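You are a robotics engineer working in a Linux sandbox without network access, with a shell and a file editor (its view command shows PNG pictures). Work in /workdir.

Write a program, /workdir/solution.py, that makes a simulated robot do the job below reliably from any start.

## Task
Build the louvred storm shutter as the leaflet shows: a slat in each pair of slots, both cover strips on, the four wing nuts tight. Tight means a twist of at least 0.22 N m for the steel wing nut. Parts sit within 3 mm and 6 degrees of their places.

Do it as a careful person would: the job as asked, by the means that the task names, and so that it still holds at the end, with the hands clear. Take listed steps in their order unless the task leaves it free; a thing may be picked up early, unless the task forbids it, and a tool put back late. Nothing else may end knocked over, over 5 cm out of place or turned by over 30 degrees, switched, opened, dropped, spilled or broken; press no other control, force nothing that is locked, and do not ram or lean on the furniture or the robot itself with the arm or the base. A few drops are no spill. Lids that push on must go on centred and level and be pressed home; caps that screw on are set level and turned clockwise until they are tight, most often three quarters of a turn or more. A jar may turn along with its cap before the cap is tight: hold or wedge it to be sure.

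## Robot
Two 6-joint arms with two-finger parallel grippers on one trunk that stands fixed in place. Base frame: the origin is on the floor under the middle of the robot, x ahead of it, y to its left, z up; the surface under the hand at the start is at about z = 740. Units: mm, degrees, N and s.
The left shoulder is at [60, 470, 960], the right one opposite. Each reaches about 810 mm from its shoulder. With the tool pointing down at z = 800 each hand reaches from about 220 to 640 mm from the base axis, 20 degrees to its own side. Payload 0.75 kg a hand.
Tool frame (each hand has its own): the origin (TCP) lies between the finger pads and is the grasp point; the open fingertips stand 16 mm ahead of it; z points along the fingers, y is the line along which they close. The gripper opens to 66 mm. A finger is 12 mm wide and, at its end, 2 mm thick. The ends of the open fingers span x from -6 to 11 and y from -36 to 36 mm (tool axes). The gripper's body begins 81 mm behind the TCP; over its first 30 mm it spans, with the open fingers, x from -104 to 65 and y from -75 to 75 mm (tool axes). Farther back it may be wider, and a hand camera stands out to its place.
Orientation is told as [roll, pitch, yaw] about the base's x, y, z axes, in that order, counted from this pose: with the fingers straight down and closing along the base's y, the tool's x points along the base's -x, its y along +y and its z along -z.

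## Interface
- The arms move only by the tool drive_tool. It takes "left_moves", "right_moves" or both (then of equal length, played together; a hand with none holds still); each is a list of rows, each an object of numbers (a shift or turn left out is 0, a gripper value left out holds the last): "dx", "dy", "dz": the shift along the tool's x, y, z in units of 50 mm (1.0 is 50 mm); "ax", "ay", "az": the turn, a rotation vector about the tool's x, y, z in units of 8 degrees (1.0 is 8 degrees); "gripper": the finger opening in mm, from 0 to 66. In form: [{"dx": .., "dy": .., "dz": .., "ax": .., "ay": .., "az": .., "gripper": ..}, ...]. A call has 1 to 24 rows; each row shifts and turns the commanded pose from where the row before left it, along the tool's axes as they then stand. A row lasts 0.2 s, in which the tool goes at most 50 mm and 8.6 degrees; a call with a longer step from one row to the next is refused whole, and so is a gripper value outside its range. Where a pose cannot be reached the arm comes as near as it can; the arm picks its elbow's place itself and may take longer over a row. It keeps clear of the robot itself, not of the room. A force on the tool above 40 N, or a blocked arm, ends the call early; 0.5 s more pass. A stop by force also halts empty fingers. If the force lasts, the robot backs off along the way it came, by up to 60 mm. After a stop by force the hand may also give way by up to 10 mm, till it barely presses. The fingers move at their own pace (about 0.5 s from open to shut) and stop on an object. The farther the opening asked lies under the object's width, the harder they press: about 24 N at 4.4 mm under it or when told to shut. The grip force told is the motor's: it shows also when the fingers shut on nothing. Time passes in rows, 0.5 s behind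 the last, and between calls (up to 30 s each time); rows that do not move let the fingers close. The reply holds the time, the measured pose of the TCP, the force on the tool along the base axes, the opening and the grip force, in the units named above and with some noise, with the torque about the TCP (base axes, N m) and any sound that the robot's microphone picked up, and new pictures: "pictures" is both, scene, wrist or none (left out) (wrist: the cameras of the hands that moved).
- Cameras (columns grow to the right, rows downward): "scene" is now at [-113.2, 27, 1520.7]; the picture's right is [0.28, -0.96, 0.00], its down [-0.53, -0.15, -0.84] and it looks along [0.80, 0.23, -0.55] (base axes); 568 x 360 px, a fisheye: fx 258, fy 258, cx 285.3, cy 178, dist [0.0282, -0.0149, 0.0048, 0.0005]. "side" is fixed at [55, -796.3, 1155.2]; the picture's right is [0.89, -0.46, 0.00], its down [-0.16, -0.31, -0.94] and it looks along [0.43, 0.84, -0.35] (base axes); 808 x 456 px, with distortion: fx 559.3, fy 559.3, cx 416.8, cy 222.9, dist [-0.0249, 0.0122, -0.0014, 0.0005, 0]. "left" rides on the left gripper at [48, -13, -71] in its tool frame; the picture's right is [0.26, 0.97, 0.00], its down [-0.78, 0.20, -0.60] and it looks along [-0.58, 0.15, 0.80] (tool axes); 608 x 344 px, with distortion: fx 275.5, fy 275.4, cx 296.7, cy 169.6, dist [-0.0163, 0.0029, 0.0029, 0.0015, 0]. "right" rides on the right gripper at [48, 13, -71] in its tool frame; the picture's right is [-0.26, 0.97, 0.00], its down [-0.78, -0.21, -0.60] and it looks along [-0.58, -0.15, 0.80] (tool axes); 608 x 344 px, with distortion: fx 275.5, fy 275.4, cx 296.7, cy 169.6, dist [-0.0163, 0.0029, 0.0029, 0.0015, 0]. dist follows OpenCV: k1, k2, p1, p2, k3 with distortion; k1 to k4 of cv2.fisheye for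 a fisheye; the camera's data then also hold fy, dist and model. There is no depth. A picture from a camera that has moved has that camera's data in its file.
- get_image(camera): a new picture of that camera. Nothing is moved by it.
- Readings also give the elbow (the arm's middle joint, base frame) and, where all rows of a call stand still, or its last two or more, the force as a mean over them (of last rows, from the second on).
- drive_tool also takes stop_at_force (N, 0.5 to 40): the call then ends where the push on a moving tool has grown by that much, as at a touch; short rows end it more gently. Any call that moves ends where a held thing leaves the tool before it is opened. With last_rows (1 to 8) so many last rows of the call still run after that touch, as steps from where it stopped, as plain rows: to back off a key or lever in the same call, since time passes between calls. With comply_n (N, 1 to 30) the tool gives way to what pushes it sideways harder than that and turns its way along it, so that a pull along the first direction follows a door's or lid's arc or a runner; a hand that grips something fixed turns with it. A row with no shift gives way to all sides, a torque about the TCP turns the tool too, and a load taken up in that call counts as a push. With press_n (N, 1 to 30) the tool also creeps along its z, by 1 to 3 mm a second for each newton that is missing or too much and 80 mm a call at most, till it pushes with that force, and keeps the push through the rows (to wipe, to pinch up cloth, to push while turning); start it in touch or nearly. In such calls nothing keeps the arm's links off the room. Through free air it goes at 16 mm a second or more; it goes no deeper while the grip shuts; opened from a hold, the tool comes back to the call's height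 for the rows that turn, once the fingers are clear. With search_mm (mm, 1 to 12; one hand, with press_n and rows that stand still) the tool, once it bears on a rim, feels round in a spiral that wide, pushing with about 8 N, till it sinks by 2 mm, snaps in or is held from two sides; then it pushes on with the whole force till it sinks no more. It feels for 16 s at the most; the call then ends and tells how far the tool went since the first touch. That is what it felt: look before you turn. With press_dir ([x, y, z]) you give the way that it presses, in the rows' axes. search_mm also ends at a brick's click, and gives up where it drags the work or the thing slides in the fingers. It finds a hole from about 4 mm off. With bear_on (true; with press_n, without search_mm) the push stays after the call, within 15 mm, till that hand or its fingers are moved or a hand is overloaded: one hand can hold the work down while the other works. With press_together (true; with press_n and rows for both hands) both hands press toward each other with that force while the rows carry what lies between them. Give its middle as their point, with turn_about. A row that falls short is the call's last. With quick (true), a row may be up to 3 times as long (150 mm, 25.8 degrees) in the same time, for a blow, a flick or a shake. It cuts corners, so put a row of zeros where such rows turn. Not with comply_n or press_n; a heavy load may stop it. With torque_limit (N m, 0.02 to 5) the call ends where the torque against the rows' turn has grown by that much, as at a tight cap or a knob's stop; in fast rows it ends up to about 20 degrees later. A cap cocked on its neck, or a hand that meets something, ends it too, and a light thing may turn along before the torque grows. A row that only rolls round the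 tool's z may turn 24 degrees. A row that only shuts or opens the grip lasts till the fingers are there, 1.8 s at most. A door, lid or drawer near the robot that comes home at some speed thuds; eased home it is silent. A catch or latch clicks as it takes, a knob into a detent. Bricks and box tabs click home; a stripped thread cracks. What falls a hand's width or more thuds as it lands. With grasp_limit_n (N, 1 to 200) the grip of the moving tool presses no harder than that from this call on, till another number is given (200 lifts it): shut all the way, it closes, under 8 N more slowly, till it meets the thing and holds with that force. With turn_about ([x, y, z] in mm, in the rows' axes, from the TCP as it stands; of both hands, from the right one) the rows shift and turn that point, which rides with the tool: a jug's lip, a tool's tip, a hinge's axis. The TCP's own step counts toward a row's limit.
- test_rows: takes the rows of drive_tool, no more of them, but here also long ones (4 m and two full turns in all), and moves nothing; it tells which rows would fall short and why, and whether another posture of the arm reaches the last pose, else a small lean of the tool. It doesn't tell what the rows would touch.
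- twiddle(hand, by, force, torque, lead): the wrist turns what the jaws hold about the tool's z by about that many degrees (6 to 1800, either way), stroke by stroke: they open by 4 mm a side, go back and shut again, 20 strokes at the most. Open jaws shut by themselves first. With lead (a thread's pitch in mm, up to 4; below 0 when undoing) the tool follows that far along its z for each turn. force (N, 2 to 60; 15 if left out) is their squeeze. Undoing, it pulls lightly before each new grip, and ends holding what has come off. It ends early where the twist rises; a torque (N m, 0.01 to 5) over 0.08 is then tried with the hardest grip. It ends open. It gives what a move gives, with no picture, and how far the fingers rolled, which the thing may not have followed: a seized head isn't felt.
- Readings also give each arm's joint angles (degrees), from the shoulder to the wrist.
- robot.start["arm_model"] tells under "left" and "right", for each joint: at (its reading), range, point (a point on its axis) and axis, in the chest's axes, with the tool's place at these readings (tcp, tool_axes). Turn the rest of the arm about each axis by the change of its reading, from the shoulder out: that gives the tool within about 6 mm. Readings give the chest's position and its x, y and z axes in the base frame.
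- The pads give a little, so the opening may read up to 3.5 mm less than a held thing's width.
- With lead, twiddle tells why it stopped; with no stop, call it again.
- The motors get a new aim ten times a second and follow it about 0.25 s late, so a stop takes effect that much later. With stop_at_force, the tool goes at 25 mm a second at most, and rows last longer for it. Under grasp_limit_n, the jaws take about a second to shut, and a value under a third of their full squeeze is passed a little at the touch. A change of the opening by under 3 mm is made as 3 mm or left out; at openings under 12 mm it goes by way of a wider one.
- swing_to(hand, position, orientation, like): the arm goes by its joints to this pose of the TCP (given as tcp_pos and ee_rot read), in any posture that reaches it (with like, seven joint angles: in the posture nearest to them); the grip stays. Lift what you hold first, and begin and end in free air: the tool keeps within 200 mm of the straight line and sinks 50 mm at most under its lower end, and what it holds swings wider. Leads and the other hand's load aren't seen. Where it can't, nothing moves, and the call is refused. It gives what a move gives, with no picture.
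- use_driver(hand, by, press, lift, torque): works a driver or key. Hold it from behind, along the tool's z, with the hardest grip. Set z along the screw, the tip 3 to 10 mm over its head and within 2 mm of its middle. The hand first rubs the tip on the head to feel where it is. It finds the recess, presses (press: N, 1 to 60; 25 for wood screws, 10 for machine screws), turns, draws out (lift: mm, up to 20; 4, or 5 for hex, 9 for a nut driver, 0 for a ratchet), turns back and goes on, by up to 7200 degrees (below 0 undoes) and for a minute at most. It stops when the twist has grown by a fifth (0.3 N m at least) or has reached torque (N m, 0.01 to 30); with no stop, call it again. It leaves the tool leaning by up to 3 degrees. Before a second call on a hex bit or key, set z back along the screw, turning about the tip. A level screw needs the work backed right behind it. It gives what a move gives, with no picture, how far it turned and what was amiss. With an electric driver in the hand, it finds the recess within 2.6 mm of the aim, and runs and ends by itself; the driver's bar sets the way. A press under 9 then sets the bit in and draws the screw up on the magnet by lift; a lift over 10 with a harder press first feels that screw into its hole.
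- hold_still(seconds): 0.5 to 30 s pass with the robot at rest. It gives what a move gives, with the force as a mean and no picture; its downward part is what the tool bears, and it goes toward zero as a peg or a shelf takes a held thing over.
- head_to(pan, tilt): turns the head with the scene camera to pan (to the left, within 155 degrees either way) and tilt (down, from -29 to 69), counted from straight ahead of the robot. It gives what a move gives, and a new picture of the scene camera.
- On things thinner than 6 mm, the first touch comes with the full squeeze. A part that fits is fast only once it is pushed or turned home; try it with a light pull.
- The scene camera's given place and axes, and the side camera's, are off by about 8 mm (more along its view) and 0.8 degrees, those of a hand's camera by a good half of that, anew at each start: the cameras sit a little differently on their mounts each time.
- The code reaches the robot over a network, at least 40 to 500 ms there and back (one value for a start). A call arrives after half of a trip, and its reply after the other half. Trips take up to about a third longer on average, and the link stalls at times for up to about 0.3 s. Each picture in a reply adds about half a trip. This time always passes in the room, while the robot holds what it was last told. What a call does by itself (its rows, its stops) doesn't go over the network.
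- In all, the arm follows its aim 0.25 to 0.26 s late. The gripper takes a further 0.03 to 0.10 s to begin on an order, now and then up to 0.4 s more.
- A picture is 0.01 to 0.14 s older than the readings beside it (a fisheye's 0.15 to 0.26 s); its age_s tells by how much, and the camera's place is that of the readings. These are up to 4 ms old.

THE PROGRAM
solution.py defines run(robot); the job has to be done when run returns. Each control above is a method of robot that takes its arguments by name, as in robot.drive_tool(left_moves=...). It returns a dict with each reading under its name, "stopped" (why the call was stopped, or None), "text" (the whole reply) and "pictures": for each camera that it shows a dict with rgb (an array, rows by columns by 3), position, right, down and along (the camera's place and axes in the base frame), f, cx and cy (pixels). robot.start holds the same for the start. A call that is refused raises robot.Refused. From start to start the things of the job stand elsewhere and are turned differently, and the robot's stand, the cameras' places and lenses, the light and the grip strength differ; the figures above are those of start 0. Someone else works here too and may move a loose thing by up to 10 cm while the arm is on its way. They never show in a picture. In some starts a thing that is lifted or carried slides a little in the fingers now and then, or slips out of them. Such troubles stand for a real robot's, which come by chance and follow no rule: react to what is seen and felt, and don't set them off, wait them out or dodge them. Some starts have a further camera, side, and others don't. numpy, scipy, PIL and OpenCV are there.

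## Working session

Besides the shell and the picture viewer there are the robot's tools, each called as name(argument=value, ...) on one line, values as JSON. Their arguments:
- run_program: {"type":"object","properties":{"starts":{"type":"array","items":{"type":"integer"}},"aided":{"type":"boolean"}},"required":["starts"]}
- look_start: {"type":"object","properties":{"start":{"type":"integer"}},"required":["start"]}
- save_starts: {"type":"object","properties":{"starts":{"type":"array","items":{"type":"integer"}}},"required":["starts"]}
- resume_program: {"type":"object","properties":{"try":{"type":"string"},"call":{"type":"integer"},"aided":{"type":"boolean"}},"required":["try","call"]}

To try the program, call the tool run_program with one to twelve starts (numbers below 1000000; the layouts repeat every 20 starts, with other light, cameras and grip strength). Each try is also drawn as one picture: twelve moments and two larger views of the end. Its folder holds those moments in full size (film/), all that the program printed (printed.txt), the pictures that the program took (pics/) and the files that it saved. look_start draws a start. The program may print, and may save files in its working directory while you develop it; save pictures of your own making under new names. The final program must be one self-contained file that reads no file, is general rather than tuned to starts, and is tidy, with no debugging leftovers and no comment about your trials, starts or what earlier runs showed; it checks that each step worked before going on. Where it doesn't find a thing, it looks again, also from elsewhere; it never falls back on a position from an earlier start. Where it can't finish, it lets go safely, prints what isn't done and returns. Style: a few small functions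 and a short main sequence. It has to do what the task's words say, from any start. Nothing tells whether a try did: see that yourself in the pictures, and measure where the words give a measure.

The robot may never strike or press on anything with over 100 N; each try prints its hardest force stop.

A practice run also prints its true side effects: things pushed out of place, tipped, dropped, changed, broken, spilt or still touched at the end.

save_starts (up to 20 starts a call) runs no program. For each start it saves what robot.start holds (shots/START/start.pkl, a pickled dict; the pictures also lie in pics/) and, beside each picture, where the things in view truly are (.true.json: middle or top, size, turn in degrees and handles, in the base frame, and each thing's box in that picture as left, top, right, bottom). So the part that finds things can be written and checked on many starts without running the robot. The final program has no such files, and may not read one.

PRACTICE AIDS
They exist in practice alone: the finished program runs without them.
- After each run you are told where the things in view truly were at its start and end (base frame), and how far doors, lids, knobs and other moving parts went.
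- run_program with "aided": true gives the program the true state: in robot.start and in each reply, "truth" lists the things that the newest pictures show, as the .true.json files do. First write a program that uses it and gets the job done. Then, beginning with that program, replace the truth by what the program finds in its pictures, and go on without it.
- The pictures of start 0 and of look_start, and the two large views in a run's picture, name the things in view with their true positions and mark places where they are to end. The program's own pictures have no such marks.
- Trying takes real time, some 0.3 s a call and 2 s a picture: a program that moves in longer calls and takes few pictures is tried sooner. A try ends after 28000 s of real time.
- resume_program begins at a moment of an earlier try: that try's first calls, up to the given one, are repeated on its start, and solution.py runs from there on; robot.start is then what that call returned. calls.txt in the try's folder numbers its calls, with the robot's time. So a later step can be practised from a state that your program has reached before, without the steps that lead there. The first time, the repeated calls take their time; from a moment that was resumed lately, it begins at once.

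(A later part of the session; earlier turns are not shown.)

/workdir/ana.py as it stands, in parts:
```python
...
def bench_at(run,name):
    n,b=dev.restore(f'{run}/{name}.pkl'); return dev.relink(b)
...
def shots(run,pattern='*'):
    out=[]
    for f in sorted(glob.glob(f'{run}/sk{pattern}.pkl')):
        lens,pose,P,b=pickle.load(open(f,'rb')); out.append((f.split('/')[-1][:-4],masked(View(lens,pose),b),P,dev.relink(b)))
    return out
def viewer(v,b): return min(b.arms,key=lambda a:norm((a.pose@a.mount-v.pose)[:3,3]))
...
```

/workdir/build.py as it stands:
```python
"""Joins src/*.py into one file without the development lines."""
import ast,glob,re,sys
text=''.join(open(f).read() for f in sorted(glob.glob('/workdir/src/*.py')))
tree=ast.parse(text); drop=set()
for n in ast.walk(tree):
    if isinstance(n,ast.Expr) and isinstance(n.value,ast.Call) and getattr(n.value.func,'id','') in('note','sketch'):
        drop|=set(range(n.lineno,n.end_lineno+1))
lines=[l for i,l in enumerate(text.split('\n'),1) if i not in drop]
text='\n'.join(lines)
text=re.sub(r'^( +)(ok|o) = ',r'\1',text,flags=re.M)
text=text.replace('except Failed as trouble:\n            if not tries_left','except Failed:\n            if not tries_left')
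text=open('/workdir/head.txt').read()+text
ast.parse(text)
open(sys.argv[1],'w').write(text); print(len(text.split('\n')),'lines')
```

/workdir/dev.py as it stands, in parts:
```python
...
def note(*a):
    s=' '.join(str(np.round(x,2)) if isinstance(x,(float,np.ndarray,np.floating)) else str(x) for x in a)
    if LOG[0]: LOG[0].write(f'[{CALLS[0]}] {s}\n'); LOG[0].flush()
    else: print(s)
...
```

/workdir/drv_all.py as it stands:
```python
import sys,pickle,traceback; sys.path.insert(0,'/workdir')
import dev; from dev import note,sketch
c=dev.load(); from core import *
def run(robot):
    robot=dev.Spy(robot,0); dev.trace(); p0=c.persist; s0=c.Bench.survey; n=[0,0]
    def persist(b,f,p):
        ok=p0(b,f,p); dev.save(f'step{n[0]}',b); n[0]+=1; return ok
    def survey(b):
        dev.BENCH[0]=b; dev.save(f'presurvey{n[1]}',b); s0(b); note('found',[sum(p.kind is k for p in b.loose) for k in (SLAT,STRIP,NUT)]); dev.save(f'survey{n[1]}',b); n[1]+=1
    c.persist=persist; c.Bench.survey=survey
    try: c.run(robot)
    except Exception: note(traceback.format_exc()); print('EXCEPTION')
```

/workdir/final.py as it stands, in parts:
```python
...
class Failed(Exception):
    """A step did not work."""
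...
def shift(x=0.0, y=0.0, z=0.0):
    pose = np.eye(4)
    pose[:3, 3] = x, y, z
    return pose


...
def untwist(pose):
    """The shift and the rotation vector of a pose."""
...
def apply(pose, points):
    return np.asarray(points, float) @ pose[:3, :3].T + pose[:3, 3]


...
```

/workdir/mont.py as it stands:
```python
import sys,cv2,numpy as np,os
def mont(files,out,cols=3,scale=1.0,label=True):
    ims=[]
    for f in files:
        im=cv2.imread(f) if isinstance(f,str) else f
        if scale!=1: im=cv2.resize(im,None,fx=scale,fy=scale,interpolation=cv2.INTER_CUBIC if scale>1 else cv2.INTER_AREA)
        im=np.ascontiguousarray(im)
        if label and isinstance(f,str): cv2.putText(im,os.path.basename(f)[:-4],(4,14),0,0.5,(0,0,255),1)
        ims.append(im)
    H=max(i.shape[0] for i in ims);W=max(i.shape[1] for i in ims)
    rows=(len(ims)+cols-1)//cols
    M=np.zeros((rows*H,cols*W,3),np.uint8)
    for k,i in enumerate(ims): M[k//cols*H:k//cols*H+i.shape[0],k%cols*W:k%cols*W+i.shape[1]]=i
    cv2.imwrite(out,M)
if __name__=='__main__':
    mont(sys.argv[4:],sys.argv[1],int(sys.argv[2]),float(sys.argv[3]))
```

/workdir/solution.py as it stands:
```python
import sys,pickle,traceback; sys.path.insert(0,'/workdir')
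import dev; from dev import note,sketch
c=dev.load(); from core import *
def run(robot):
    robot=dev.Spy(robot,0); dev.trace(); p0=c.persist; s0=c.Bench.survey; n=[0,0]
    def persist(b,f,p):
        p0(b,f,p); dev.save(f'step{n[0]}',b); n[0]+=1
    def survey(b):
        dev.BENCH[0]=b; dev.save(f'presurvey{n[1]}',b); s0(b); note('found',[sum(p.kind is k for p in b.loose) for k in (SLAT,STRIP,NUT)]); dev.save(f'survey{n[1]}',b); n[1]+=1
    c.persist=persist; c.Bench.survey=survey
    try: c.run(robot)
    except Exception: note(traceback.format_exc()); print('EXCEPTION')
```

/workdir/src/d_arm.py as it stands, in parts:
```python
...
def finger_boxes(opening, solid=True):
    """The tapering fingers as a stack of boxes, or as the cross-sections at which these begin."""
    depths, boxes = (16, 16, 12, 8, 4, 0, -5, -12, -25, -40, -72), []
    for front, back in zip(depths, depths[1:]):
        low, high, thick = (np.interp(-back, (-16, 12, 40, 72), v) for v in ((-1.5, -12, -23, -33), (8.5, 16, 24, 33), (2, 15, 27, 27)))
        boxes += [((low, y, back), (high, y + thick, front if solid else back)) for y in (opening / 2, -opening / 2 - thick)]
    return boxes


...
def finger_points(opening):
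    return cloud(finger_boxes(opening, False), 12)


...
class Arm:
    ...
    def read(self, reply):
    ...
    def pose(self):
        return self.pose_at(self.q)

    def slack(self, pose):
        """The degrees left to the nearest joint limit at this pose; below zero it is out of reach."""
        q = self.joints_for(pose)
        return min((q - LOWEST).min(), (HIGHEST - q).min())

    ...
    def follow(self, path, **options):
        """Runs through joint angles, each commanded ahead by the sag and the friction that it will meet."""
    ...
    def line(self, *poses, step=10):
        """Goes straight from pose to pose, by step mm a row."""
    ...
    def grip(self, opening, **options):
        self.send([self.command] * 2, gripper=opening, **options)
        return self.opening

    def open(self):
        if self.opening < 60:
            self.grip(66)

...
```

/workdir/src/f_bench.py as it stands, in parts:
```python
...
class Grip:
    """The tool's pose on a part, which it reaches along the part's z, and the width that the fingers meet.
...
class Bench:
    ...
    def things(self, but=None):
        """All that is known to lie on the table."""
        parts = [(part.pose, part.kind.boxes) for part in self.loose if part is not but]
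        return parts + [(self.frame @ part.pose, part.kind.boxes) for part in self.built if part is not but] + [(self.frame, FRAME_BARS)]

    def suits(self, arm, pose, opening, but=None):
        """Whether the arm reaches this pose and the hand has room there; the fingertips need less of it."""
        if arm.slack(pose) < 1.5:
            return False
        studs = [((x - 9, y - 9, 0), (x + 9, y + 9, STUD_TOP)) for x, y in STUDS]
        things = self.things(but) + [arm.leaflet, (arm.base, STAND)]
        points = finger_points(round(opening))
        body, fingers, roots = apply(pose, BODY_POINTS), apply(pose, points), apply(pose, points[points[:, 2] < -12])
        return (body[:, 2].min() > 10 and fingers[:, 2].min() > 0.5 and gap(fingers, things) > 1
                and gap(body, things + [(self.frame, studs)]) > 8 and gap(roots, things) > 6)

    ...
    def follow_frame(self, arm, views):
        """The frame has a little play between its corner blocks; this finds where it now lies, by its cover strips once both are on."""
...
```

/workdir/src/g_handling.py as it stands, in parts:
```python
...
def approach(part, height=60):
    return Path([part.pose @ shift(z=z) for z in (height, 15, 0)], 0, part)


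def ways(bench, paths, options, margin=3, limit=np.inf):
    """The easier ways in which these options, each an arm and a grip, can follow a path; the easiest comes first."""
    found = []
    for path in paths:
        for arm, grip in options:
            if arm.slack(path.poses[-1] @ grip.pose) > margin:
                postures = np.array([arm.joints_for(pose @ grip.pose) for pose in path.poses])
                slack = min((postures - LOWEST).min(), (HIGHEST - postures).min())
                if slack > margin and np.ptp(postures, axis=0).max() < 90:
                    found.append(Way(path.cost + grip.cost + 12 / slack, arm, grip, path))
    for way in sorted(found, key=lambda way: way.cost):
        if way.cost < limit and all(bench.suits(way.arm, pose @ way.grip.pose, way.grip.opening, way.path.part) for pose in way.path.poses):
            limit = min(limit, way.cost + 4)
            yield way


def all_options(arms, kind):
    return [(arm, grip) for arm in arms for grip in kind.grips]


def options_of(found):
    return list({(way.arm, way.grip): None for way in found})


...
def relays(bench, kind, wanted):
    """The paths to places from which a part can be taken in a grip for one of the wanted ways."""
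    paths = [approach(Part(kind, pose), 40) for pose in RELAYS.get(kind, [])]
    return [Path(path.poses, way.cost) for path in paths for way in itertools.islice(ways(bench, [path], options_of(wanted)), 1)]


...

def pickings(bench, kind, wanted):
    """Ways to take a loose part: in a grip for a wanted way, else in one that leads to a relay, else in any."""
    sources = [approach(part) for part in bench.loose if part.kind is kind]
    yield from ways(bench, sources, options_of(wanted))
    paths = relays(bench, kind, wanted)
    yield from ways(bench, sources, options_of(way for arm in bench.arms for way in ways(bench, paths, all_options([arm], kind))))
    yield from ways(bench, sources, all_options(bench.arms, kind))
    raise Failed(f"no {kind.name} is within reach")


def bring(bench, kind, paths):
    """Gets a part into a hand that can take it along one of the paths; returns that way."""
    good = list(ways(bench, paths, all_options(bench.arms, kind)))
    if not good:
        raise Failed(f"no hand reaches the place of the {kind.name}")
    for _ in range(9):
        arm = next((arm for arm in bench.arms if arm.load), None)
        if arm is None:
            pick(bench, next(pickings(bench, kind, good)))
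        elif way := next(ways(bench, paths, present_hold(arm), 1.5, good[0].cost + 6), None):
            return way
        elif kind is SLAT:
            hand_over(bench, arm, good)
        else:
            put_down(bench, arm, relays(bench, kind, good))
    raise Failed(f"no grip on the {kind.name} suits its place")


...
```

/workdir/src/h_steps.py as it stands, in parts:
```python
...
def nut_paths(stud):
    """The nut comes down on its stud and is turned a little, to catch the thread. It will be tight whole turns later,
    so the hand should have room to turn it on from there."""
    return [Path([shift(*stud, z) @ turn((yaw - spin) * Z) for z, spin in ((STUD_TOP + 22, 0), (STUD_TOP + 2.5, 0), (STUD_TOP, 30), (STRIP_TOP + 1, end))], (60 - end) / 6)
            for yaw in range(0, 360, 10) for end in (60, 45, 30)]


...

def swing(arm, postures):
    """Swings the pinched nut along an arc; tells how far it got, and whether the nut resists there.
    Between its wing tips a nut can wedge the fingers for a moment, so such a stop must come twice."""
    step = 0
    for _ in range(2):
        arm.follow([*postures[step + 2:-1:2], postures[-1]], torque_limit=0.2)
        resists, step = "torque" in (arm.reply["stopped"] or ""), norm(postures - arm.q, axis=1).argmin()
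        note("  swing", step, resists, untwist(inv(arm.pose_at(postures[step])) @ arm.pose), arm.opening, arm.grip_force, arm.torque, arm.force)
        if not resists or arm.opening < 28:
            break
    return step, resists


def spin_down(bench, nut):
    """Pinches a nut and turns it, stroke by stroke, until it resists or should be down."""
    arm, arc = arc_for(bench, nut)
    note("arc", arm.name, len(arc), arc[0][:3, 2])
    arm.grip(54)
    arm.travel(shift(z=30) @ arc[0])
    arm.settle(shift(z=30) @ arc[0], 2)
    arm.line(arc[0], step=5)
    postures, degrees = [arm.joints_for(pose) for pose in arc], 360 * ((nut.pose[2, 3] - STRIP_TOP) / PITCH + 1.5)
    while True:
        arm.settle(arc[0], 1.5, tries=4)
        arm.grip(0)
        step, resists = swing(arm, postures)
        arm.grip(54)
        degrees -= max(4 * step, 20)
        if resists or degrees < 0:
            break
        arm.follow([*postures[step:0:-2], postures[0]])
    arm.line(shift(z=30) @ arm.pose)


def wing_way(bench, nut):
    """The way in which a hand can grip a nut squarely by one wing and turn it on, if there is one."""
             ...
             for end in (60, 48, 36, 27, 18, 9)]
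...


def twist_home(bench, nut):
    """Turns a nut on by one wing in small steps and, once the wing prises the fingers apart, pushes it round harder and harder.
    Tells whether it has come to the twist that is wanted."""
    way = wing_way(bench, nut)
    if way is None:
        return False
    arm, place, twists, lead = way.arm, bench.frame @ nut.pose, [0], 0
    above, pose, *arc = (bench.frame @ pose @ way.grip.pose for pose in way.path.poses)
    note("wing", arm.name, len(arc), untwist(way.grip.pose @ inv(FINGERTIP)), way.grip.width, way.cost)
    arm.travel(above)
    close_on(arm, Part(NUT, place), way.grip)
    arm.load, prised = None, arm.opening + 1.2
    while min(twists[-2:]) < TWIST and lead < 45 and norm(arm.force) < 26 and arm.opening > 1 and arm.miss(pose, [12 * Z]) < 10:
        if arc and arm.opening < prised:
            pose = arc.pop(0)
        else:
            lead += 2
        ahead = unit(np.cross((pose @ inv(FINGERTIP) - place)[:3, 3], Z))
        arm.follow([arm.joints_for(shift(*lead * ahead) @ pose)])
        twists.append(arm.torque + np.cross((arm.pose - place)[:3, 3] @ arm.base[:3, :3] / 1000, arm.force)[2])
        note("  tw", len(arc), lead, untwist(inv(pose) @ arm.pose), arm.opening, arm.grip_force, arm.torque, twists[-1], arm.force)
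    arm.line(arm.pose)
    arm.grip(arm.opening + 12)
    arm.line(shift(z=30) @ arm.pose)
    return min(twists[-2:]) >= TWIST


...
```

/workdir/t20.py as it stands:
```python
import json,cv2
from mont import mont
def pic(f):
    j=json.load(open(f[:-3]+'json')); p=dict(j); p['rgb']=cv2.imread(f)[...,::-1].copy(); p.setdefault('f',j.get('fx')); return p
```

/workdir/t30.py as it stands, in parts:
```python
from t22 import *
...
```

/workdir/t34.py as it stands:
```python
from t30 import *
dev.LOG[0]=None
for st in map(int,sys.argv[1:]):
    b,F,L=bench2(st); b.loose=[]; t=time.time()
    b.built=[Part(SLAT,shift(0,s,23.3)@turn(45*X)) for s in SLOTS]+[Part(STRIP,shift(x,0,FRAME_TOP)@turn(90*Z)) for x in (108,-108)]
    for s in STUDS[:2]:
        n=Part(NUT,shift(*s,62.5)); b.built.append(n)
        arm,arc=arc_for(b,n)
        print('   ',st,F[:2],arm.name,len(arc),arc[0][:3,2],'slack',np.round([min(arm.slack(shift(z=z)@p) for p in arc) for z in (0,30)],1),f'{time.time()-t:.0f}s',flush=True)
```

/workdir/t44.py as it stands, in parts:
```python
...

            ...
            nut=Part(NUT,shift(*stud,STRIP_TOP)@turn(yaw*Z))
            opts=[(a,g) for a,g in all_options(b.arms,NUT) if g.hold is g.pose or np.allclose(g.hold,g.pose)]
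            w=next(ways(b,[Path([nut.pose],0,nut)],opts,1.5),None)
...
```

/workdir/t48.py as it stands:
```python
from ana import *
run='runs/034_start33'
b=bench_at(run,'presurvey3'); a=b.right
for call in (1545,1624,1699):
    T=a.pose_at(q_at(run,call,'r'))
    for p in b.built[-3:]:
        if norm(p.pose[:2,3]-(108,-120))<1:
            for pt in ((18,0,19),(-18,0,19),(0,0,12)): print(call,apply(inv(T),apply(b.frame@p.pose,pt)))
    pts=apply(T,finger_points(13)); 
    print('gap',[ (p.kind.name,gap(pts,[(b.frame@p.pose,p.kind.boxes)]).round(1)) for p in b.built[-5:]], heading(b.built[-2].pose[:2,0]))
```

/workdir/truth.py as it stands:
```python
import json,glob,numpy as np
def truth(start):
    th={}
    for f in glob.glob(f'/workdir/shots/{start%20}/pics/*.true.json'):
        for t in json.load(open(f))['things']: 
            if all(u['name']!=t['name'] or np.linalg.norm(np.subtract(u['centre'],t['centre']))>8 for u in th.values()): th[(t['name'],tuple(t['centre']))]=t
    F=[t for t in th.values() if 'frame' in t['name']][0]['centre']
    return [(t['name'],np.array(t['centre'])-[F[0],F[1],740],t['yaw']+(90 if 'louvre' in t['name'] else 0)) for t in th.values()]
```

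```bash
cd /workdir; export OMP_NUM_THREADS=1 OPENBLAS_NUM_THREADS=1; cat > t49.py <<'EOF'
from ana import *
run='runs/034_start33'
b=bench_at(run,'survey3')
good=list(ways(b,nut_paths((-108,-120)),all_options(b.arms,NUT)))
print(len(good),[untwist(p.pose) for p in b.loose])
w=next(pickings(b,NUT,good)); print(w.arm.name,untwist(w.grip.pose@inv(FINGERTIP)),w.cost)
T=w.path.poses[-1]@w.grip.pose
for z in (0,15,26):
  pts=finger_points(13); print([(d,round(gap(apply(shift(z=z)@T,pts[pts[:,2]==d]),b.things(w.path.part)),1)) for d in (0,-5,-12,-25,-40,-72)])
EOF
python t49.py; (python t22.py 0 1 2 3 4 5 6 7 8 9 > /tmp/a.txt 2>&1 &  python t22.py 10 11 12 13 14 15 16 17 18 19 > /tmp/b.txt 2>&1; wait); cat /tmp/a.txt /tmp/b.txt
```

```text
896 [array([ 158.63, -113.51,   -0.  ,   -0.  ,    0.  ,   64.2 ])]
0 [490.0, 100.0] l3/l3 l5/l4 l0>r4 l0>r3 l0>r2 l0>r1 l0>r1 l0>r11r10 | r0>l5 | r4/l0 22s
1 [440.0, 100.0] l3/l2 l3/l3 l4/r2 l0>r1 l0>r1 l0>r1 l0>r1 l0>r11r10 | r0>l2 | r3/l0 27s
2 [540.0, -50.0] l0>r4 l0>r2 l0>r1 l0>r1 l0>r1 l0>r1 l0>r1 l0>r11r10 | r25/r21r17 | r1/r1 29s
3 [440.0, 50.0] l3/r3 l6/r2 l0>r1 l1>r1 l1>r1 l1>r1 l1>r1 l1>r10r10 | r0>l4 | r1/l0 30s
4 [390.0, 50.0] l2/r2 l4/r1 l0>r1 l1>r1 l1>r1 l1>r1 l1>r1 l1>r11r10 | r6/l2 | r1/l0 36s
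5 [440.0, -50.0] l0>r1 l0>r1 l0>r1 l0>r1 l0>r0 l0>r0 l0>r0 l1>r10r10 | r4/r4 | r0/r0 42s
6 [490.0, -100.0] l1>r1 l1>r1 l1>r1 l1>r0 l1>r0 l1>r0 l1>r0 l1>r10r10 | r6/r5 | r1/r0 41s
7 [440.0, -100.0] l0>r1 l0>r1 l0>r1 l0>r0 l0>r0 l0>r0 l1>r0 l1>r10r10 | r2/r2 | r0/r0 44s
8 [440.0, -50.0] l0>r1 l0>r1 l0>r1 l0>r1 l0>r0 l0>r0 l1>r0 l1>r10r10 | r4/r4 | r0/r0 39s
9 [490.0, 100.0] l3/l3 l5/l4 l0>r4 l0>r3 l0>r2 l0>r1 l0>r1 l0>r11r10 | r1>l5 | r4/l0 21s
10 [490.0, 50.0] l4/l4 l0>r3 l0>r3 l0>r1 l0>r1 l0>r1 l0>r1 l0>r10r10 | r0>l7 | r3/l0 24s
11 [490.0, -50.0] l0>r1 l0>r1 l0>r1 l0>r1 l0>r0 l0>r0 l1>r0 l1>r10r10 | r8/r7 | r1/r0 30s
12 [440.0, 0.0] l0>r1 l0>r1 l0>r1 l0>r1 l0>r1 l0>r0 l0>r0 l0>r10r10 | r6/l6 | r1/l1 33s
13 [440.0, -50.0] l0>r1 l0>r1 l0>r1 l0>r1 l1>r0 l1>r0 l1>r0 l1>r10r10 | r4/r4 | r0/r0 40s
14 [490.0, 50.0] l4/l4 l0>r3 l0>r3 l0>r1 l0>r1 l0>r1 l0>r1 l0>r10r10 | r0>l7 | r2/l0 25s
15 [390.0, -50.0] l1>r1 l1>r1 l1>r1 l1>r1 l1>r1 l1>r1 l1>r0 l1>r10r10 | r2/r2 | r0/r0 43s
16 [390.0, -50.0] l0>r1 l0>r1 l0>r1 l0>r1 l0>r1 l0>r1 l0>r0 l0>r10r10 | r2/r2 | r0/r0 42s
17 [390.0, 100.0] l1/l1 l4/l2 l3/r1 l0>r1 l0>r1 l1>r1 l1>r1 l1>r11r10 | r0>l1 | r2/l0 31s
18 [390.0, -50.0] l0>r1 l0>r1 l0>r1 l1>r1 l1>r1 l1>r1 l1>r0 l1>r10r10 | r2/r2 | r0/r0 41s
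19 [540.0, 50.0] l17/l17r10 l0>r6 l0>r4 l0>r3 l0>r2 l0>r1 l0>r1 l0>r11r10 | r1>l21r12 | r3/l1 19sTraceback (most recent call last):
  File "/workdir/t49.py", line 6, in <module>
    w=next(pickings(b,NUT,good)); print(w.arm.name,untwist(w.grip.pose@inv(FINGERTIP)),w.cost)
  File "/workdir/src/g_handling.py", line 208, in pickings
    raise Failed(f"no {kind.name} is within reach")
core.Failed: no wing nut is within reach
```

```bash
cd /workdir; export OMP_NUM_THREADS=1 OPENBLAS_NUM_THREADS=1; (python t34.py 0 1 2 6 7 9 10 11 14 19 > /tmp/a.txt 2>&1 &  python t30.py $(seq 0 19) > /tmp/b.txt 2>&1; wait); cat /tmp/a.txt /tmp/b.txt
```

```text
leaflet [204. -56.  -3.] 0.58
    0 [490.0, 100.0] left 70 [-0.  0. -1.] slack [ 4.5 -0.7] 1s
    0 [490.0, 100.0] right 19 [ 0.17  0.7  -0.69] slack [3.  5.7] 2s
leaflet [232.  52.   1.] 1.47
    1 [440.0, 100.0] left 70 [-0.  0. -1.] slack [20.1 21.1] 2s
    1 [440.0, 100.0] right 27 [-0.07  0.65 -0.75] slack [2.4 4.7] 3s
leaflet [232.  76.  -6.] 1.05
    2 [540.0, -50.0] left 16 [ 0.72 -0.05 -0.69] slack [3.  5.7] 0s
    2 [540.0, -50.0] right 28 [ 0.11  0.65 -0.75] slack [2.5 4.7] 1s
leaflet [244. 136.  -7.] 0.55
    6 [490.0, -100.0] left 19 [ 0.72 -0.05 -0.69] slack [3.  5.7] 0s
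    6 [490.0, -100.0] right 70 [-0.  0. -1.] slack [ 4.5 -0.7] 2s
leaflet [256. -88.  -1.] 1.59
    7 [440.0, -100.0] left 27 [ 0.65  0.09 -0.75] slack [2.4 4.7] 1s
    7 [440.0, -100.0] right 70 [-0.  0. -1.] slack [20.1 22.2] 3s
leaflet [232.  12.  -7.] 0.77
    9 [490.0, 100.0] left 70 [-0.  0. -1.] slack [ 4.5 -0.7] 1s
    9 [490.0, 100.0] right 19 [ 0.17  0.7  -0.69] slack [3.  5.7] 2s
leaflet [248.  64.   3.] 0.92
    10 [490.0, 50.0] left 38 [ 0.36  0.35 -0.87] slack [2.5 2.8] 1s
    10 [490.0, 50.0] right 25 [ 0.07  0.65 -0.75] slack [3.7 6.1] 1s
leaflet [188. -24.  -1.] 0.56
    11 [490.0, -50.0] left 25 [ 0.64  0.14 -0.75] slack [3.7 6.1] 0s
    11 [490.0, -50.0] right 38 [-0.12  0.49 -0.87] slack [2.5 2.8] 1s
leaflet [240. 132.   6.] 0.73
    14 [490.0, 50.0] left 38 [ 0.36  0.35 -0.87] slack [2.5 2.8] 1s
    14 [490.0, 50.0] right 25 [ 0.07  0.65 -0.75] slack [3.7 6.1] 1s
leaflet [184. -12. -10.] 0.52
    19 [540.0, 50.0] left 28 [ 0.58  0.31 -0.75] slack [2.5 4.7] 1s
    19 [540.0, 50.0] right 16 [ 0.32  0.65 -0.69] slack [3.  5.7] 1s
0 [490.0, 100.0] False [185.   0.   0.] (555,-291,-10) r1 (505,-411,129) r0 (320,-339,15) r1 (314,-274,142) r1
1 [440.0, 100.0] True [232.  52.   1.] (452,-303,-101) r0 (283,-219,73) r1 (592,-311,-173) r1 (239,-243,99) r16
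2 [540.0, -50.0] True [232.  76.  -6.] (621,-447,29) r1 (483,-260,-178) r14 (508,-580,113) r0 (553,-462,-67) r0
3 [440.0, 50.0] True [200. -84. -10.] (309,-433,30) r1 (425,-369,56) r1 (560,-363,-101) r1 (333,-371,129) r1
4 [390.0, 50.0] True [228.  36.   5.] (509,-443,-49) r0 (475,-368,113) r0 (227,-375,-100) r17 (223,-282,-170) r1
5 [440.0, -50.0] True [220.  32.  -4.] (471,-546,-161) r0 (643,-537,0) r1 (384,-468,32) r1 (297,-440,-106) r2
6 [490.0, -100.0] False [185.   0.   0.] (505,-615,-119) r0 (596,-594,-130) r1 (314,-195,-140) r1 (750,-461,-81) r21
7 [440.0, -100.0] True [256. -88.  -1.] (330,-555,-17) r1 (397,-574,180) r1 (502,-557,144) r0 (615,-552,-14) r1
8 [440.0, -50.0] True [224. 172. -10.] (415,-293,-159) r0 (298,-540,62) r2 (288,-463,111) r2 (410,-544,46) r1
9 [490.0, 100.0] True [232.  12.  -7.] (592,-378,121) r1 (432,-272,7) r0 (508,-280,-124) r0 (397,-322,39) r1
10 [490.0, 50.0] True [248.  64.   3.] (658,-382,-87) r15 (476,-382,65) r0 (356,-448,-49) r1 (433,-456,-126) r1
11 [490.0, -50.0] False [185.   0.   0.] (468,-578,-152) r0 (523,-504,73) r0 (389,-436,31) r1
12 [440.0, 0.0] True [228. -16.  -9.] (450,-413,-172) r0 (364,-489,137) r1 (703,-303,25) r3 (365,-400,57) r1
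13 [440.0, -50.0] True [208. -40.   3.] (591,-473,139) r1 (244,-96,-76) l2 (251,-398,-26) r2 (599,-163,-113) NOPICK slack 18
14 [490.0, 50.0] True [240. 132.   6.] (432,-363,169) r0 (424,-439,64) r1 (528,-320,-169) r0 (765,-312,-132) r19
15 [390.0, -50.0] True [244.  48.   5.] (284,-484,-103) r2 (609,-464,148) r1 (461,-567,-16) r0 (561,-174,-94) r1
16 [390.0, -50.0] True [244.  68.  -4.] (631,-451,168) r1 (370,-457,-32) r1 (251,-312,-105) r15 (260,-472,-155) r2
17 [390.0, 100.0] True [208.  48.   4.] (614,-229,-19) r2 (579,-411,155) r1 (596,-296,-27) r1 (271,-379,12) r1
18 [390.0, -50.0] True [184.  64.  15.] (381,-342,112) r1 (648,-335,103) r16 (296,-445,162) r1 (637,-254,-164) r2
19 [540.0, 50.0] False [185.   0.   0.] (598,-372,-88) r1 (363,-446,107) r1 (515,-369,144) r0 (651,-446,-28) r1
```

```bash
cd /workdir; export OMP_NUM_THREADS=1 OPENBLAS_NUM_THREADS=1; cat > t49.py <<'EOF'
from ana import *
run='runs/034_start33'
b=bench_at(run,'survey3'); part=b.loose[0]
full=b.built
for built in (full,[p for p in full if p.kind is not NUT]):
  b.built=built; th=b.things(part); out=[]
  studs = [(b.frame,[((x - 4, y - 4, 0), (x + 4, y + 4, STUD_TOP)) for x, y in STUDS])]
  for a,g in all_options(b.arms,NUT):
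    P=[p@g.pose for p in approach(part).poses]; sl=min(a.slack(p) for p in P)
    if sl>1.5:
        pts=finger_points(round(g.opening))
        gs=[min(gap(apply(p,q),th+studs) for p in P) for q in (pts[pts[:,2]>=-12],pts[pts[:,2]<-12],BODY_POINTS)]
        out.append((round(gs[1],1),a.name,round(sl),g.width,round(g.cost),untwist(g.pose@inv(FINGERTIP)).round(),np.round(gs,1),round(min(gap(apply(p,BODY_POINTS),[a.leaflet]) for p in P))))
  print(len(out))
  for o in sorted(out,key=lambda o:-o[0])[:12]: print(o)
EOF
python t49.py; python t48.py
```

```text
87
(np.float64(3.1), 'right', 5, 3.5, 26, array([ 17.,  -1.,  10.,  -4., -14., -32.]), array([11.8,  3.1,  5. ]), 8)
(np.float64(1.7), 'right', 4, 3.5, 25, array([ 17.,  -1.,  10.,  -2., -14., -16.]), array([10.4,  1.7,  8.3]), 17)
(np.float64(0.4), 'right', 3, 3.5, 25, array([ 17.,   1.,  11.,   3., -21.,  16.]), array([12.5,  0.4,  9.6]), 6)
(np.float64(0.1), 'right', 4, 3.5, 13, array([  17.,    0.,   10.,   22.,   -0., -179.]), array([10.3,  0.1, 15.3]), 13)
(np.float64(0.0), 'right', 6, 3.5, 1, array([ -17.,    0.,    4.,   11.,   -0., -180.]), array([ 0. ,  0. , 15.7]), 24)
(np.float64(0.0), 'right', 4, 3.5, 1, array([-17.,   0.,   4.,   0.,  -7.,  -0.]), array([ 0. ,  0. , 16.1]), 21)
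(np.float64(0.0), 'right', 11, 3.5, 1, array([ -16.,    0.,    4.,   22.,   -0., -179.]), array([ 0. ,  0. , 13.3]), 27)
(np.float64(0.0), 'right', 10, 3.5, 1, array([-16.,   0.,   4.,   0., -14.,  -0.]), array([ 0. ,  0. , 14.2]), 26)
(np.float64(0.0), 'right', 15, 3.5, 2, array([ -16.,    0.,    5.,   33.,   -0., -177.]), array([ 0. ,  0. , 13.5]), 30)
(np.float64(0.0), 'right', 14, 3.5, 2, array([-16.,   0.,   5.,   0., -21.,  -0.]), array([0. , 0. , 8.9]), 30)
(np.float64(0.0), 'right', 17, 3.5, 2, array([ -15.,    0.,    5.,   44.,   -0., -175.]), array([ 0. ,  0. , 15.5]), 32)
(np.float64(0.0), 'right', 17, 3.5, 2, array([-15.,   0.,   5.,   0., -28.,  -0.]), array([0. , 0. , 4.2]), 32)
87
(np.float64(3.1), 'right', 5, 3.5, 26, array([ 17.,  -1.,  10.,  -4., -14., -32.]), array([11.8,  3.1, 14.9]), 8)
(np.float64(1.7), 'right', 4, 3.5, 13, array([  17.,    0.,   10.,   22.,   -0., -179.]), array([10.3,  1.7, 25.9]), 13)
(np.float64(1.7), 'right', 4, 3.5, 25, array([ 17.,  -1.,  10.,  -2., -14., -16.]), array([10.4,  1.7, 16.1]), 17)
(np.float64(0.4), 'right', 8, 3.5, 14, array([ 17.,   0.,  11.,   0., -21.,   0.]), array([10.2,  0.4,  9.6]), 15)
(np.float64(0.4), 'right', 3, 3.5, 25, array([ 17.,   1.,  11.,   3., -21.,  16.]), array([12.5,  0.4,  9.6]), 6)
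(np.float64(0.0), 'right', 6, 3.5, 1, array([ -17.,    0.,    4.,   11.,   -0., -180.]), array([ 0. ,  0. , 26.5]), 24)
(np.float64(0.0), 'right', 4, 3.5, 1, array([-17.,   0.,   4.,   0.,  -7.,  -0.]), array([ 0.,  0., 22.]), 21)
(np.float64(0.0), 'right', 11, 3.5, 1, array([ -16.,    0.,    4.,   22.,   -0., -179.]), array([ 0. ,  0. , 26.9]), 27)
(np.float64(0.0), 'right', 10, 3.5, 1, array([-16.,   0.,   4.,   0., -14.,  -0.]), array([ 0. ,  0. , 14.2]), 26)
(np.float64(0.0), 'right', 15, 3.5, 2, array([ -16.,    0.,    5.,   33.,   -0., -177.]), array([ 0. ,  0. , 22.2]), 30)
(np.float64(0.0), 'right', 14, 3.5, 2, array([-16.,   0.,   5.,   0., -21.,  -0.]), array([0. , 0. , 8.9]), 30)
(np.float64(0.0), 'right', 17, 3.5, 2, array([ -15.,    0.,    5.,   44.,   -0., -175.]), array([ 0. ,  0. , 15.5]), 32)
1545 [-34.76 -58.93 -50.35]
1545 [-25.94 -24.1  -48.05]
1545 [-32.13 -41.51 -42.43]
gap [('cover strip', np.float64(2.9)), ('cover strip', np.float64(205.9)), ('wing nut', np.float64(180.1)), ('wing nut', np.float64(2.8)), ('wing nut', np.float64(300.0))] 170.5454020734582
1624 [-34.47 -59.02 -48.57]
1624 [-25.29 -24.29 -46.23]
1624 [-31.67 -41.64 -40.63]
gap [('cover strip', np.float64(2.8)), ('cover strip', np.float64(205.9)), ('wing nut', np.float64(181.4)), ('wing nut', np.float64(1.8)), ('wing nut', np.float64(301.0))] 170.5454020734582
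1699 [-34.66 -60.36 -49.63]
1699 [-25.6  -25.62 -46.96]
1699 [-31.92 -43.05 -41.53]
gap [('cover strip', np.float64(4.3)), ('cover strip', np.float64(206.9)), ('wing nut', np.float64(181.5)), ('wing nut', np.float64(2.2)), ('wing nut', np.float64(302.1))] 170.5454020734582
```

```bash
cd /workdir; export OMP_NUM_THREADS=1 OPENBLAS_NUM_THREADS=1; sed -i 's/for built in (full,.*/for built in ([],):/' t49.py; python t49.py; python mont.py v/a.png 2 1 $(ls runs/034_start33/sk1541*.jpg) runs/034_start33/film/$(ls runs/034_start33/film | tail -1); ls runs/034_start33/film
```

```text
87
(np.float64(5.6), 'right', 3, 3.5, 25, array([ 17.,   1.,  11.,   3., -21.,  16.]), array([12.5,  5.6, 21.6]), 6)
(np.float64(5.0), 'right', 7, 3.5, 26, array([ 17.,   1.,  11.,   4., -28.,  16.]), array([12.1,  5. , 11.3]), 9)
(np.float64(4.9), 'right', 4, 3.5, 25, array([  17.,    1.,   11.,   30.,    4., -161.]), array([12.1,  4.9, 26.5]), 8)
(np.float64(4.3), 'right', 8, 3.5, 26, array([  17.,    1.,   11.,   40.,    6., -160.]), array([11.6,  4.3, 25.8]), 8)
(np.float64(4.2), 'right', 5, 3.5, 26, array([ 17.,  -1.,  10.,  -4., -14., -32.]), array([11.8,  4.2, 14.9]), 8)
(np.float64(3.3), 'right', 4, 3.5, 25, array([ 17.,  -1.,  10.,  -2., -14., -16.]), array([10.4,  3.3, 16.1]), 17)
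(np.float64(2.7), 'right', 9, 3.5, 27, array([ 17.,   0.,  12.,   5., -35.,  15.]), array([11.6,  2.7,  6.8]), 5)
(np.float64(2.4), 'right', 4, 3.5, 13, array([  17.,    0.,   10.,   22.,   -0., -179.]), array([10.3,  2.4, 25.9]), 13)
(np.float64(1.7), 'right', 8, 3.5, 14, array([ 17.,   0.,  11.,   0., -21.,   0.]), array([10.2,  1.7, 21.1]), 15)
(np.float64(1.7), 'right', 6, 3.5, 25, array([ 17.,  -1.,  10., -20.,   3., 163.]), array([ 8.4,  1.7, 26.2]), 26)
(np.float64(0.0), 'right', 6, 3.5, 1, array([ -17.,    0.,    4.,   11.,   -0., -180.]), array([ 0. ,  0. , 26.5]), 24)
(np.float64(0.0), 'right', 4, 3.5, 1, array([-17.,   0.,   4.,   0.,  -7.,  -0.]), array([ 0. ,  0. , 26.3]), 21)
00_0s.png
01_66s.png
02_151s.png
03_378s.png
04_650s.png
05_889s.png
06_1222s.png
07_1669s.png
08_2165s.png
09_2662s.png
10_3109s.png
11_3524s.png
```

View /workdir/v/a.png

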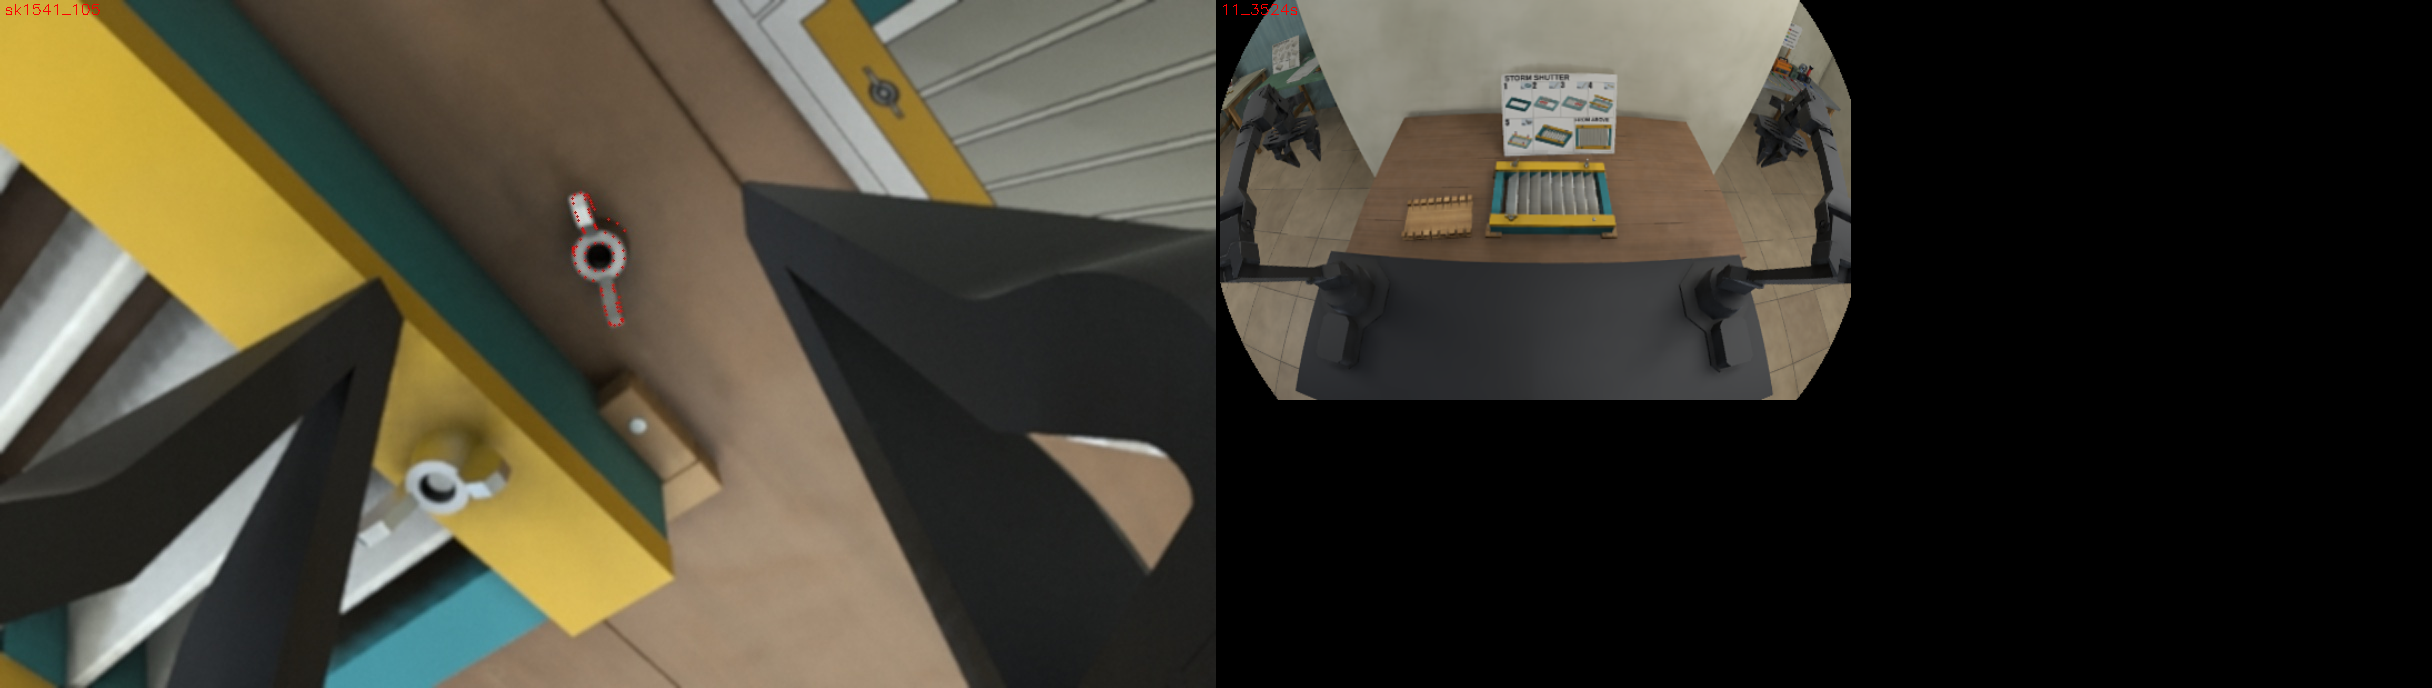

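```bash
cd /workdir; export OMP_NUM_THREADS=1 OPENBLAS_NUM_THREADS=1; cat > ed.py <<'EOF'
def sub(f,a,b):
    s=open(f).read(); assert s.count(a)==1,(f,a,s.count(a)); open(f,'w').write(s.replace(a,b))
def cut(f,a,b,new):
    s=open(f).read(); i=s.index(a); j=s.index(b,i+1) if b else len(s); open(f,'w').write(s[:i]+new+s[j:])
A,B,C,D,E,F,G,H,Zm=('src/'+n+'.py' for n in 'a_base b_parts c_vision d_arm e_calib f_bench g_handling h_steps z_main'.split())
EOF
python - <<'EOF'
from ed import *
sub(D,'-25, -40, -72), []','-25, -40, -55, -72), []')
sub(F,'def suits(self, arm, pose, opening, but=None):','def suits(self, arm, pose, opening, but=None, room=6):')
sub(F,'gap(roots, things) > 6)','gap(roots, things) > room)')
sub(G,'margin=3, limit=np.inf):','margin=3, limit=np.inf, room=6):')
sub(G,'way.grip.opening, way.path.part) for','way.grip.opening, way.path.part, room) for')
cut(G,'def pickings','def bring','''def pickings(bench, kind, wanted):
    """Ways to take a loose part: in a grip for a wanted way, else in one that leads to a relay, else in any.
    Nuts beside the frame come first, since those on the studs would stand in the way later."""
    parts = [part for part in bench.loose if part.kind is kind]
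    hemmed_in = [part for part in parts if kind is NUT and gap(part.pose[None, :3, 3], [(bench.frame, FRAME_BARS)]) < 65]
    for sources in ([approach(part) for part in group] for group in (hemmed_in, parts) if group):
        yield from ways(bench, sources, options_of(wanted))
        paths = relays(bench, kind, wanted)
        yield from ways(bench, sources, options_of(way for arm in bench.arms for way in ways(bench, paths, all_options([arm], kind))))
        for room in (6, 1):
            yield from ways(bench, sources, all_options(bench.arms, kind), room=room)
    raise Failed(f"no {kind.name} is within reach")


''')
EOF
cat > t49.py <<'EOF'
from ana import *
import time
run='runs/034_start33'
b=bench_at(run,'step9'); t=time.time()
print([untwist(p.pose)[[0,1,5]] for p in b.loose])
good=list(ways(b,nut_paths((108,120)),all_options(b.arms,NUT)))
w=next(pickings(b,NUT,good)); print(w.arm.name,untwist(w.path.part.pose),untwist(w.grip.pose@inv(FINGERTIP)),w.cost,time.time()-t)
print(len(list(ways(b,relays(b,NUT,good),[(w.arm,Grip(w.grip.hold,3.5,10,0))],1.5))))
EOF
python t49.py; sed -i 's/if g.hold is g.pose or np.allclose(g.hold,g.pose)\]/if g.width<4 and np.allclose(g.hold,g.pose)]/' t44.py;  (python t34.py 0 2 19 > /tmp/a.txt 2>&1 &  python t44.py 0 2 6 19 10 > /tmp/b.txt 2>&1; wait); cat /tmp/a.txt /tmp/b.txt
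```

```text
[array([-189.65, -347.02,  -26.  ]), array([ 151.06, -422.44,  -41.75]), array([-196.44,  -45.34,  -75.51]), array([ 159.02, -112.72,   64.55])]
right [ 159.02 -112.72   -0.     -0.     -0.     64.55] [  17.35    0.     10.21   21.94   -0.   -178.66] 16.791693521358727 23.922098636627197
47
leaflet [204. -56.  -3.] 0.58
    0 [490.0, 100.0] left 70 [-0.  0. -1.] slack [ 4.5 -0.7] 1s
    0 [490.0, 100.0] right 19 [ 0.17  0.7  -0.69] slack [3.  5.7] 2s
leaflet [232.  76.  -6.] 1.05
    2 [540.0, -50.0] left 16 [ 0.72 -0.05 -0.69] slack [3.  5.7] 0s
    2 [540.0, -50.0] right 28 [ 0.11  0.65 -0.75] slack [2.5 4.7] 1s
leaflet [184. -12. -10.] 0.52
    19 [540.0, 50.0] left 28 [ 0.58  0.31 -0.75] slack [2.5 4.7] 1s
    19 [540.0, 50.0] right 16 [ 0.32  0.65 -0.69] slack [3.  5.7] 1s
0 (108, 120)  l0  l0  l0  l0  l0  l0  l0  l0  l0  l0  l0  l0  l0  l0  l0  l0  l0  l0
0 (108, -120)  r4  r3  r3  r3  r3  r3  r3  r3  r4  --  --  l4  l4  l4  l4  l4  l4  l4
2 (108, 120)  l4  --  --  --  --  --  --  --  --  --  --  l4  l4  l3  l3  l3  l3  l4
2 (108, -120)  r2  r2  r2  r2  r2  r2  r2  r2  r3  --  --  --  --  --  --  r4  r2  r2
6 (108, 120)  l4  r4  r4  r4  r4  r4  r4  r4  --  --  l4  l3  l3  l3  l3  l3  l3  l3
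6 (108, -120)  r0  r0  r0  r0  r0  r0  r0  r0  r0  r0  r0  r0  r0  r0  r0  r0  r0  r0
19 (108, 120)  l2  l2  l2  l4  --  --  --  --  --  --  l3  l2  l2  l2  l2  l2  l2  l2
19 (108, -120)  r4  r4  r3  r3  r3  r3  r4  r4  --  --  --  --  --  --  --  --  --  --
10 (108, 120)  l1  l1  l1  l1  l2  --  --  --  l2  l1  l1  l1  l1  l1  l1  l1  l1  l1
10 (108, -120)  r2  r2  r2  r2  r2  r2  r2  r2  r3  r4  --  --  --  l4  l4  --  --  r3
```

```bash
cd /workdir; export OMP_NUM_THREADS=1 OPENBLAS_NUM_THREADS=1; python - <<'EOF'
from ed import *
sub(H,'def swing(arm, postures):','def swing(arm, postures, limit):')
sub(H,'torque_limit=0.2)','torque_limit=limit)')
sub(H,'''def spin_down(bench, nut):
    """Pinches a nut and turns it, stroke by stroke, until it resists or should be down."""''','''def spin_down(bench, nut, limit):
    """Pinches a nut and turns it, stroke by stroke, until it should be down or resists with this twist; tells whether it resists."""''')
sub(H,'swing(arm, postures)\n','swing(arm, postures, limit)\n')
sub(H,'''        arm.follow([*postures[step:0:-2], postures[0]])
    arm.line(shift(z=30) @ arm.pose)
''','''        arm.follow([*postures[step:0:-2], postures[0]])
    arm.line(shift(z=30) @ arm.pose)
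    return resists
''')
sub(H,'''    way = wing_way(bench, nut)
    if way is None:
        return False
''','''    way = wing_way(bench, nut)
    if way is None:
        note("NO WING WAY")
        return spin_down(bench, nut, TWIST)
''')
sub(H,'        spin_down(bench, nut)\n','        spin_down(bench, nut, TWIST / 2)\n')
EOF
cat > t50.py <<'EOF'
from ana import *
for run,pat in (('runs/034_start38','12[45]*'),('runs/034_start37','12[16]*'),('runs/034_start39','106*'),('runs/034_start26','14[69]*')):
  for name,v,P,b in shots(run,pat):
    a=viewer(v,b); b.frame=np.eye(4); print(name,end=' '); b.follow_frame(a,[v])
EOF
python t50.py; cp drv_all.py solution.py; python build.py /tmp/s.py && python -m pyflakes /tmp/s.py
```

```text
sk1244_92 frame True [ 1.55  0.64  0.11 -0.01  0.03 -0.14] 276 0.97 0.97
sk1249_93 frame True [ 1.92  0.3   0.14  0.   -0.01  0.03] 128 0.9 0.98
sk1252_94 frame True [ 1.43  0.51  0.35 -0.02  0.03  0.04] 169 0.89 0.98
sk1216_91 frame True [-0.48  0.17  0.07 -0.03 -0.01  0.11] 360 0.88 0.95
sk1219_92 frame True [ 0.1  -1.2   0.08 -0.01 -0.01  0.02] 106 0.92 0.93
sk1263_93 frame True [ 0.37 -0.38 -0.06 -0.05 -0.02  0.21] 348 0.87 0.87
sk1066_109 frame True [ 1.02  1.07  0.37 -0.01 -0.01 -0.3 ] 326 0.81 0.92
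sk1069_110 frame True [ 0.85 -0.41  0.06 -0.02  0.01 -0.28] 235 0.93 0.98
sk1465_94 frame True [ 0.79 -0.67 -0.   -0.02  0.01  0.33] 343 0.97 0.97
sk1468_95 frame True [ 0.15 -0.54 -0.03 -0.07 -0.    0.36] 524 0.89 0.9
sk1493_96 frame True [-0.65 -0.88  0.02  0.   -0.   -0.11] 96 0.91 0.92
1483 lines
python3.13: No module named pyflakes
```

```bash
cd /workdir; cat > lint.py <<'EOF'
import ast,builtins,sys,symtable
src=open(sys.argv[1]).read(); top=symtable.symtable(src,'s','exec'); defined={s.get_name() for s in top.get_symbols() if s.is_assigned() or s.is_imported() or s.is_namespace()}
used=set()
def walk(t):
    for s in t.get_symbols():
        if s.is_referenced() and (s.is_global() or t is top):
            used.add(s.get_name())
            if s.get_name() not in defined and not hasattr(builtins,s.get_name()): print('undefined',s.get_name(),t.get_name())
        if t is not top and s.is_local() and s.is_assigned() and not s.is_referenced() and s.get_name()!='_' and not any(s.get_name() in [x.get_name() for x in ch.get_symbols()] for ch in t.get_children()): print('unused local',s.get_name(),t.get_name())
    for c in t.get_children(): walk(c)
walk(top); print('unused globals',defined-used-{'run'})
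print('longest',sorted((len(l) for l in src.split('\n')))[-5:])
EOF
python lint.py /tmp/s.py; cp -r src src_v5
```

```text
unused local __init__ View
unused local moved View
unused local project View
unused local inside View
unused local shows View
unused local outline View
unused local against_table View
unused local brown against_table
unused local __init__ Model
unused local visible Model
unused local insight Model
unused local match Model
unused local fit Model
unused local search Model
unused local normals __init__
unused local sight visible
unused local front finger_boxes
unused local low finger_boxes
unused local high finger_boxes
unused local __init__ Arm
unused local read Arm
unused local take_in Arm
unused local pose_at Arm
unused local joints_for Arm
unused local slack Arm
unused local send Arm
unused local follow Arm
unused local line Arm
unused local nudge Arm
unused local miss Arm
unused local settle Arm
unused local grip Arm
unused local open Arm
unused local rest Arm
unused local look Arm
unused local forearm Arm
unused local forearm_points Arm
unused local shape Arm
unused local tall_things Arm
unused local room Arm
unused local raised Arm
unused local route Arm
unused local travel Arm
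unused local park Arm
unused local sight calibrate
unused local __init__ Grip
unused local __init__ Kind
unused local apart Kind
unused local __init__ Part
unused local __init__ Bench
unused local suits Bench
unused local viewpoint Bench
unused local follow_frame Bench
unused local nearer_arm Bench
unused local sweep Bench
unused local detect Bench
unused local survey Bench
unused local taken detect
unused local at slat_paths
unused local flip slat_paths
unused local yaw strip_paths
unused local yaw nut_paths
unused local pose start_nut
unused local middle arc_for
unused local flip arc_for
unused globals {'wrap'}
longest [149, 152, 166, 171, 172]
```

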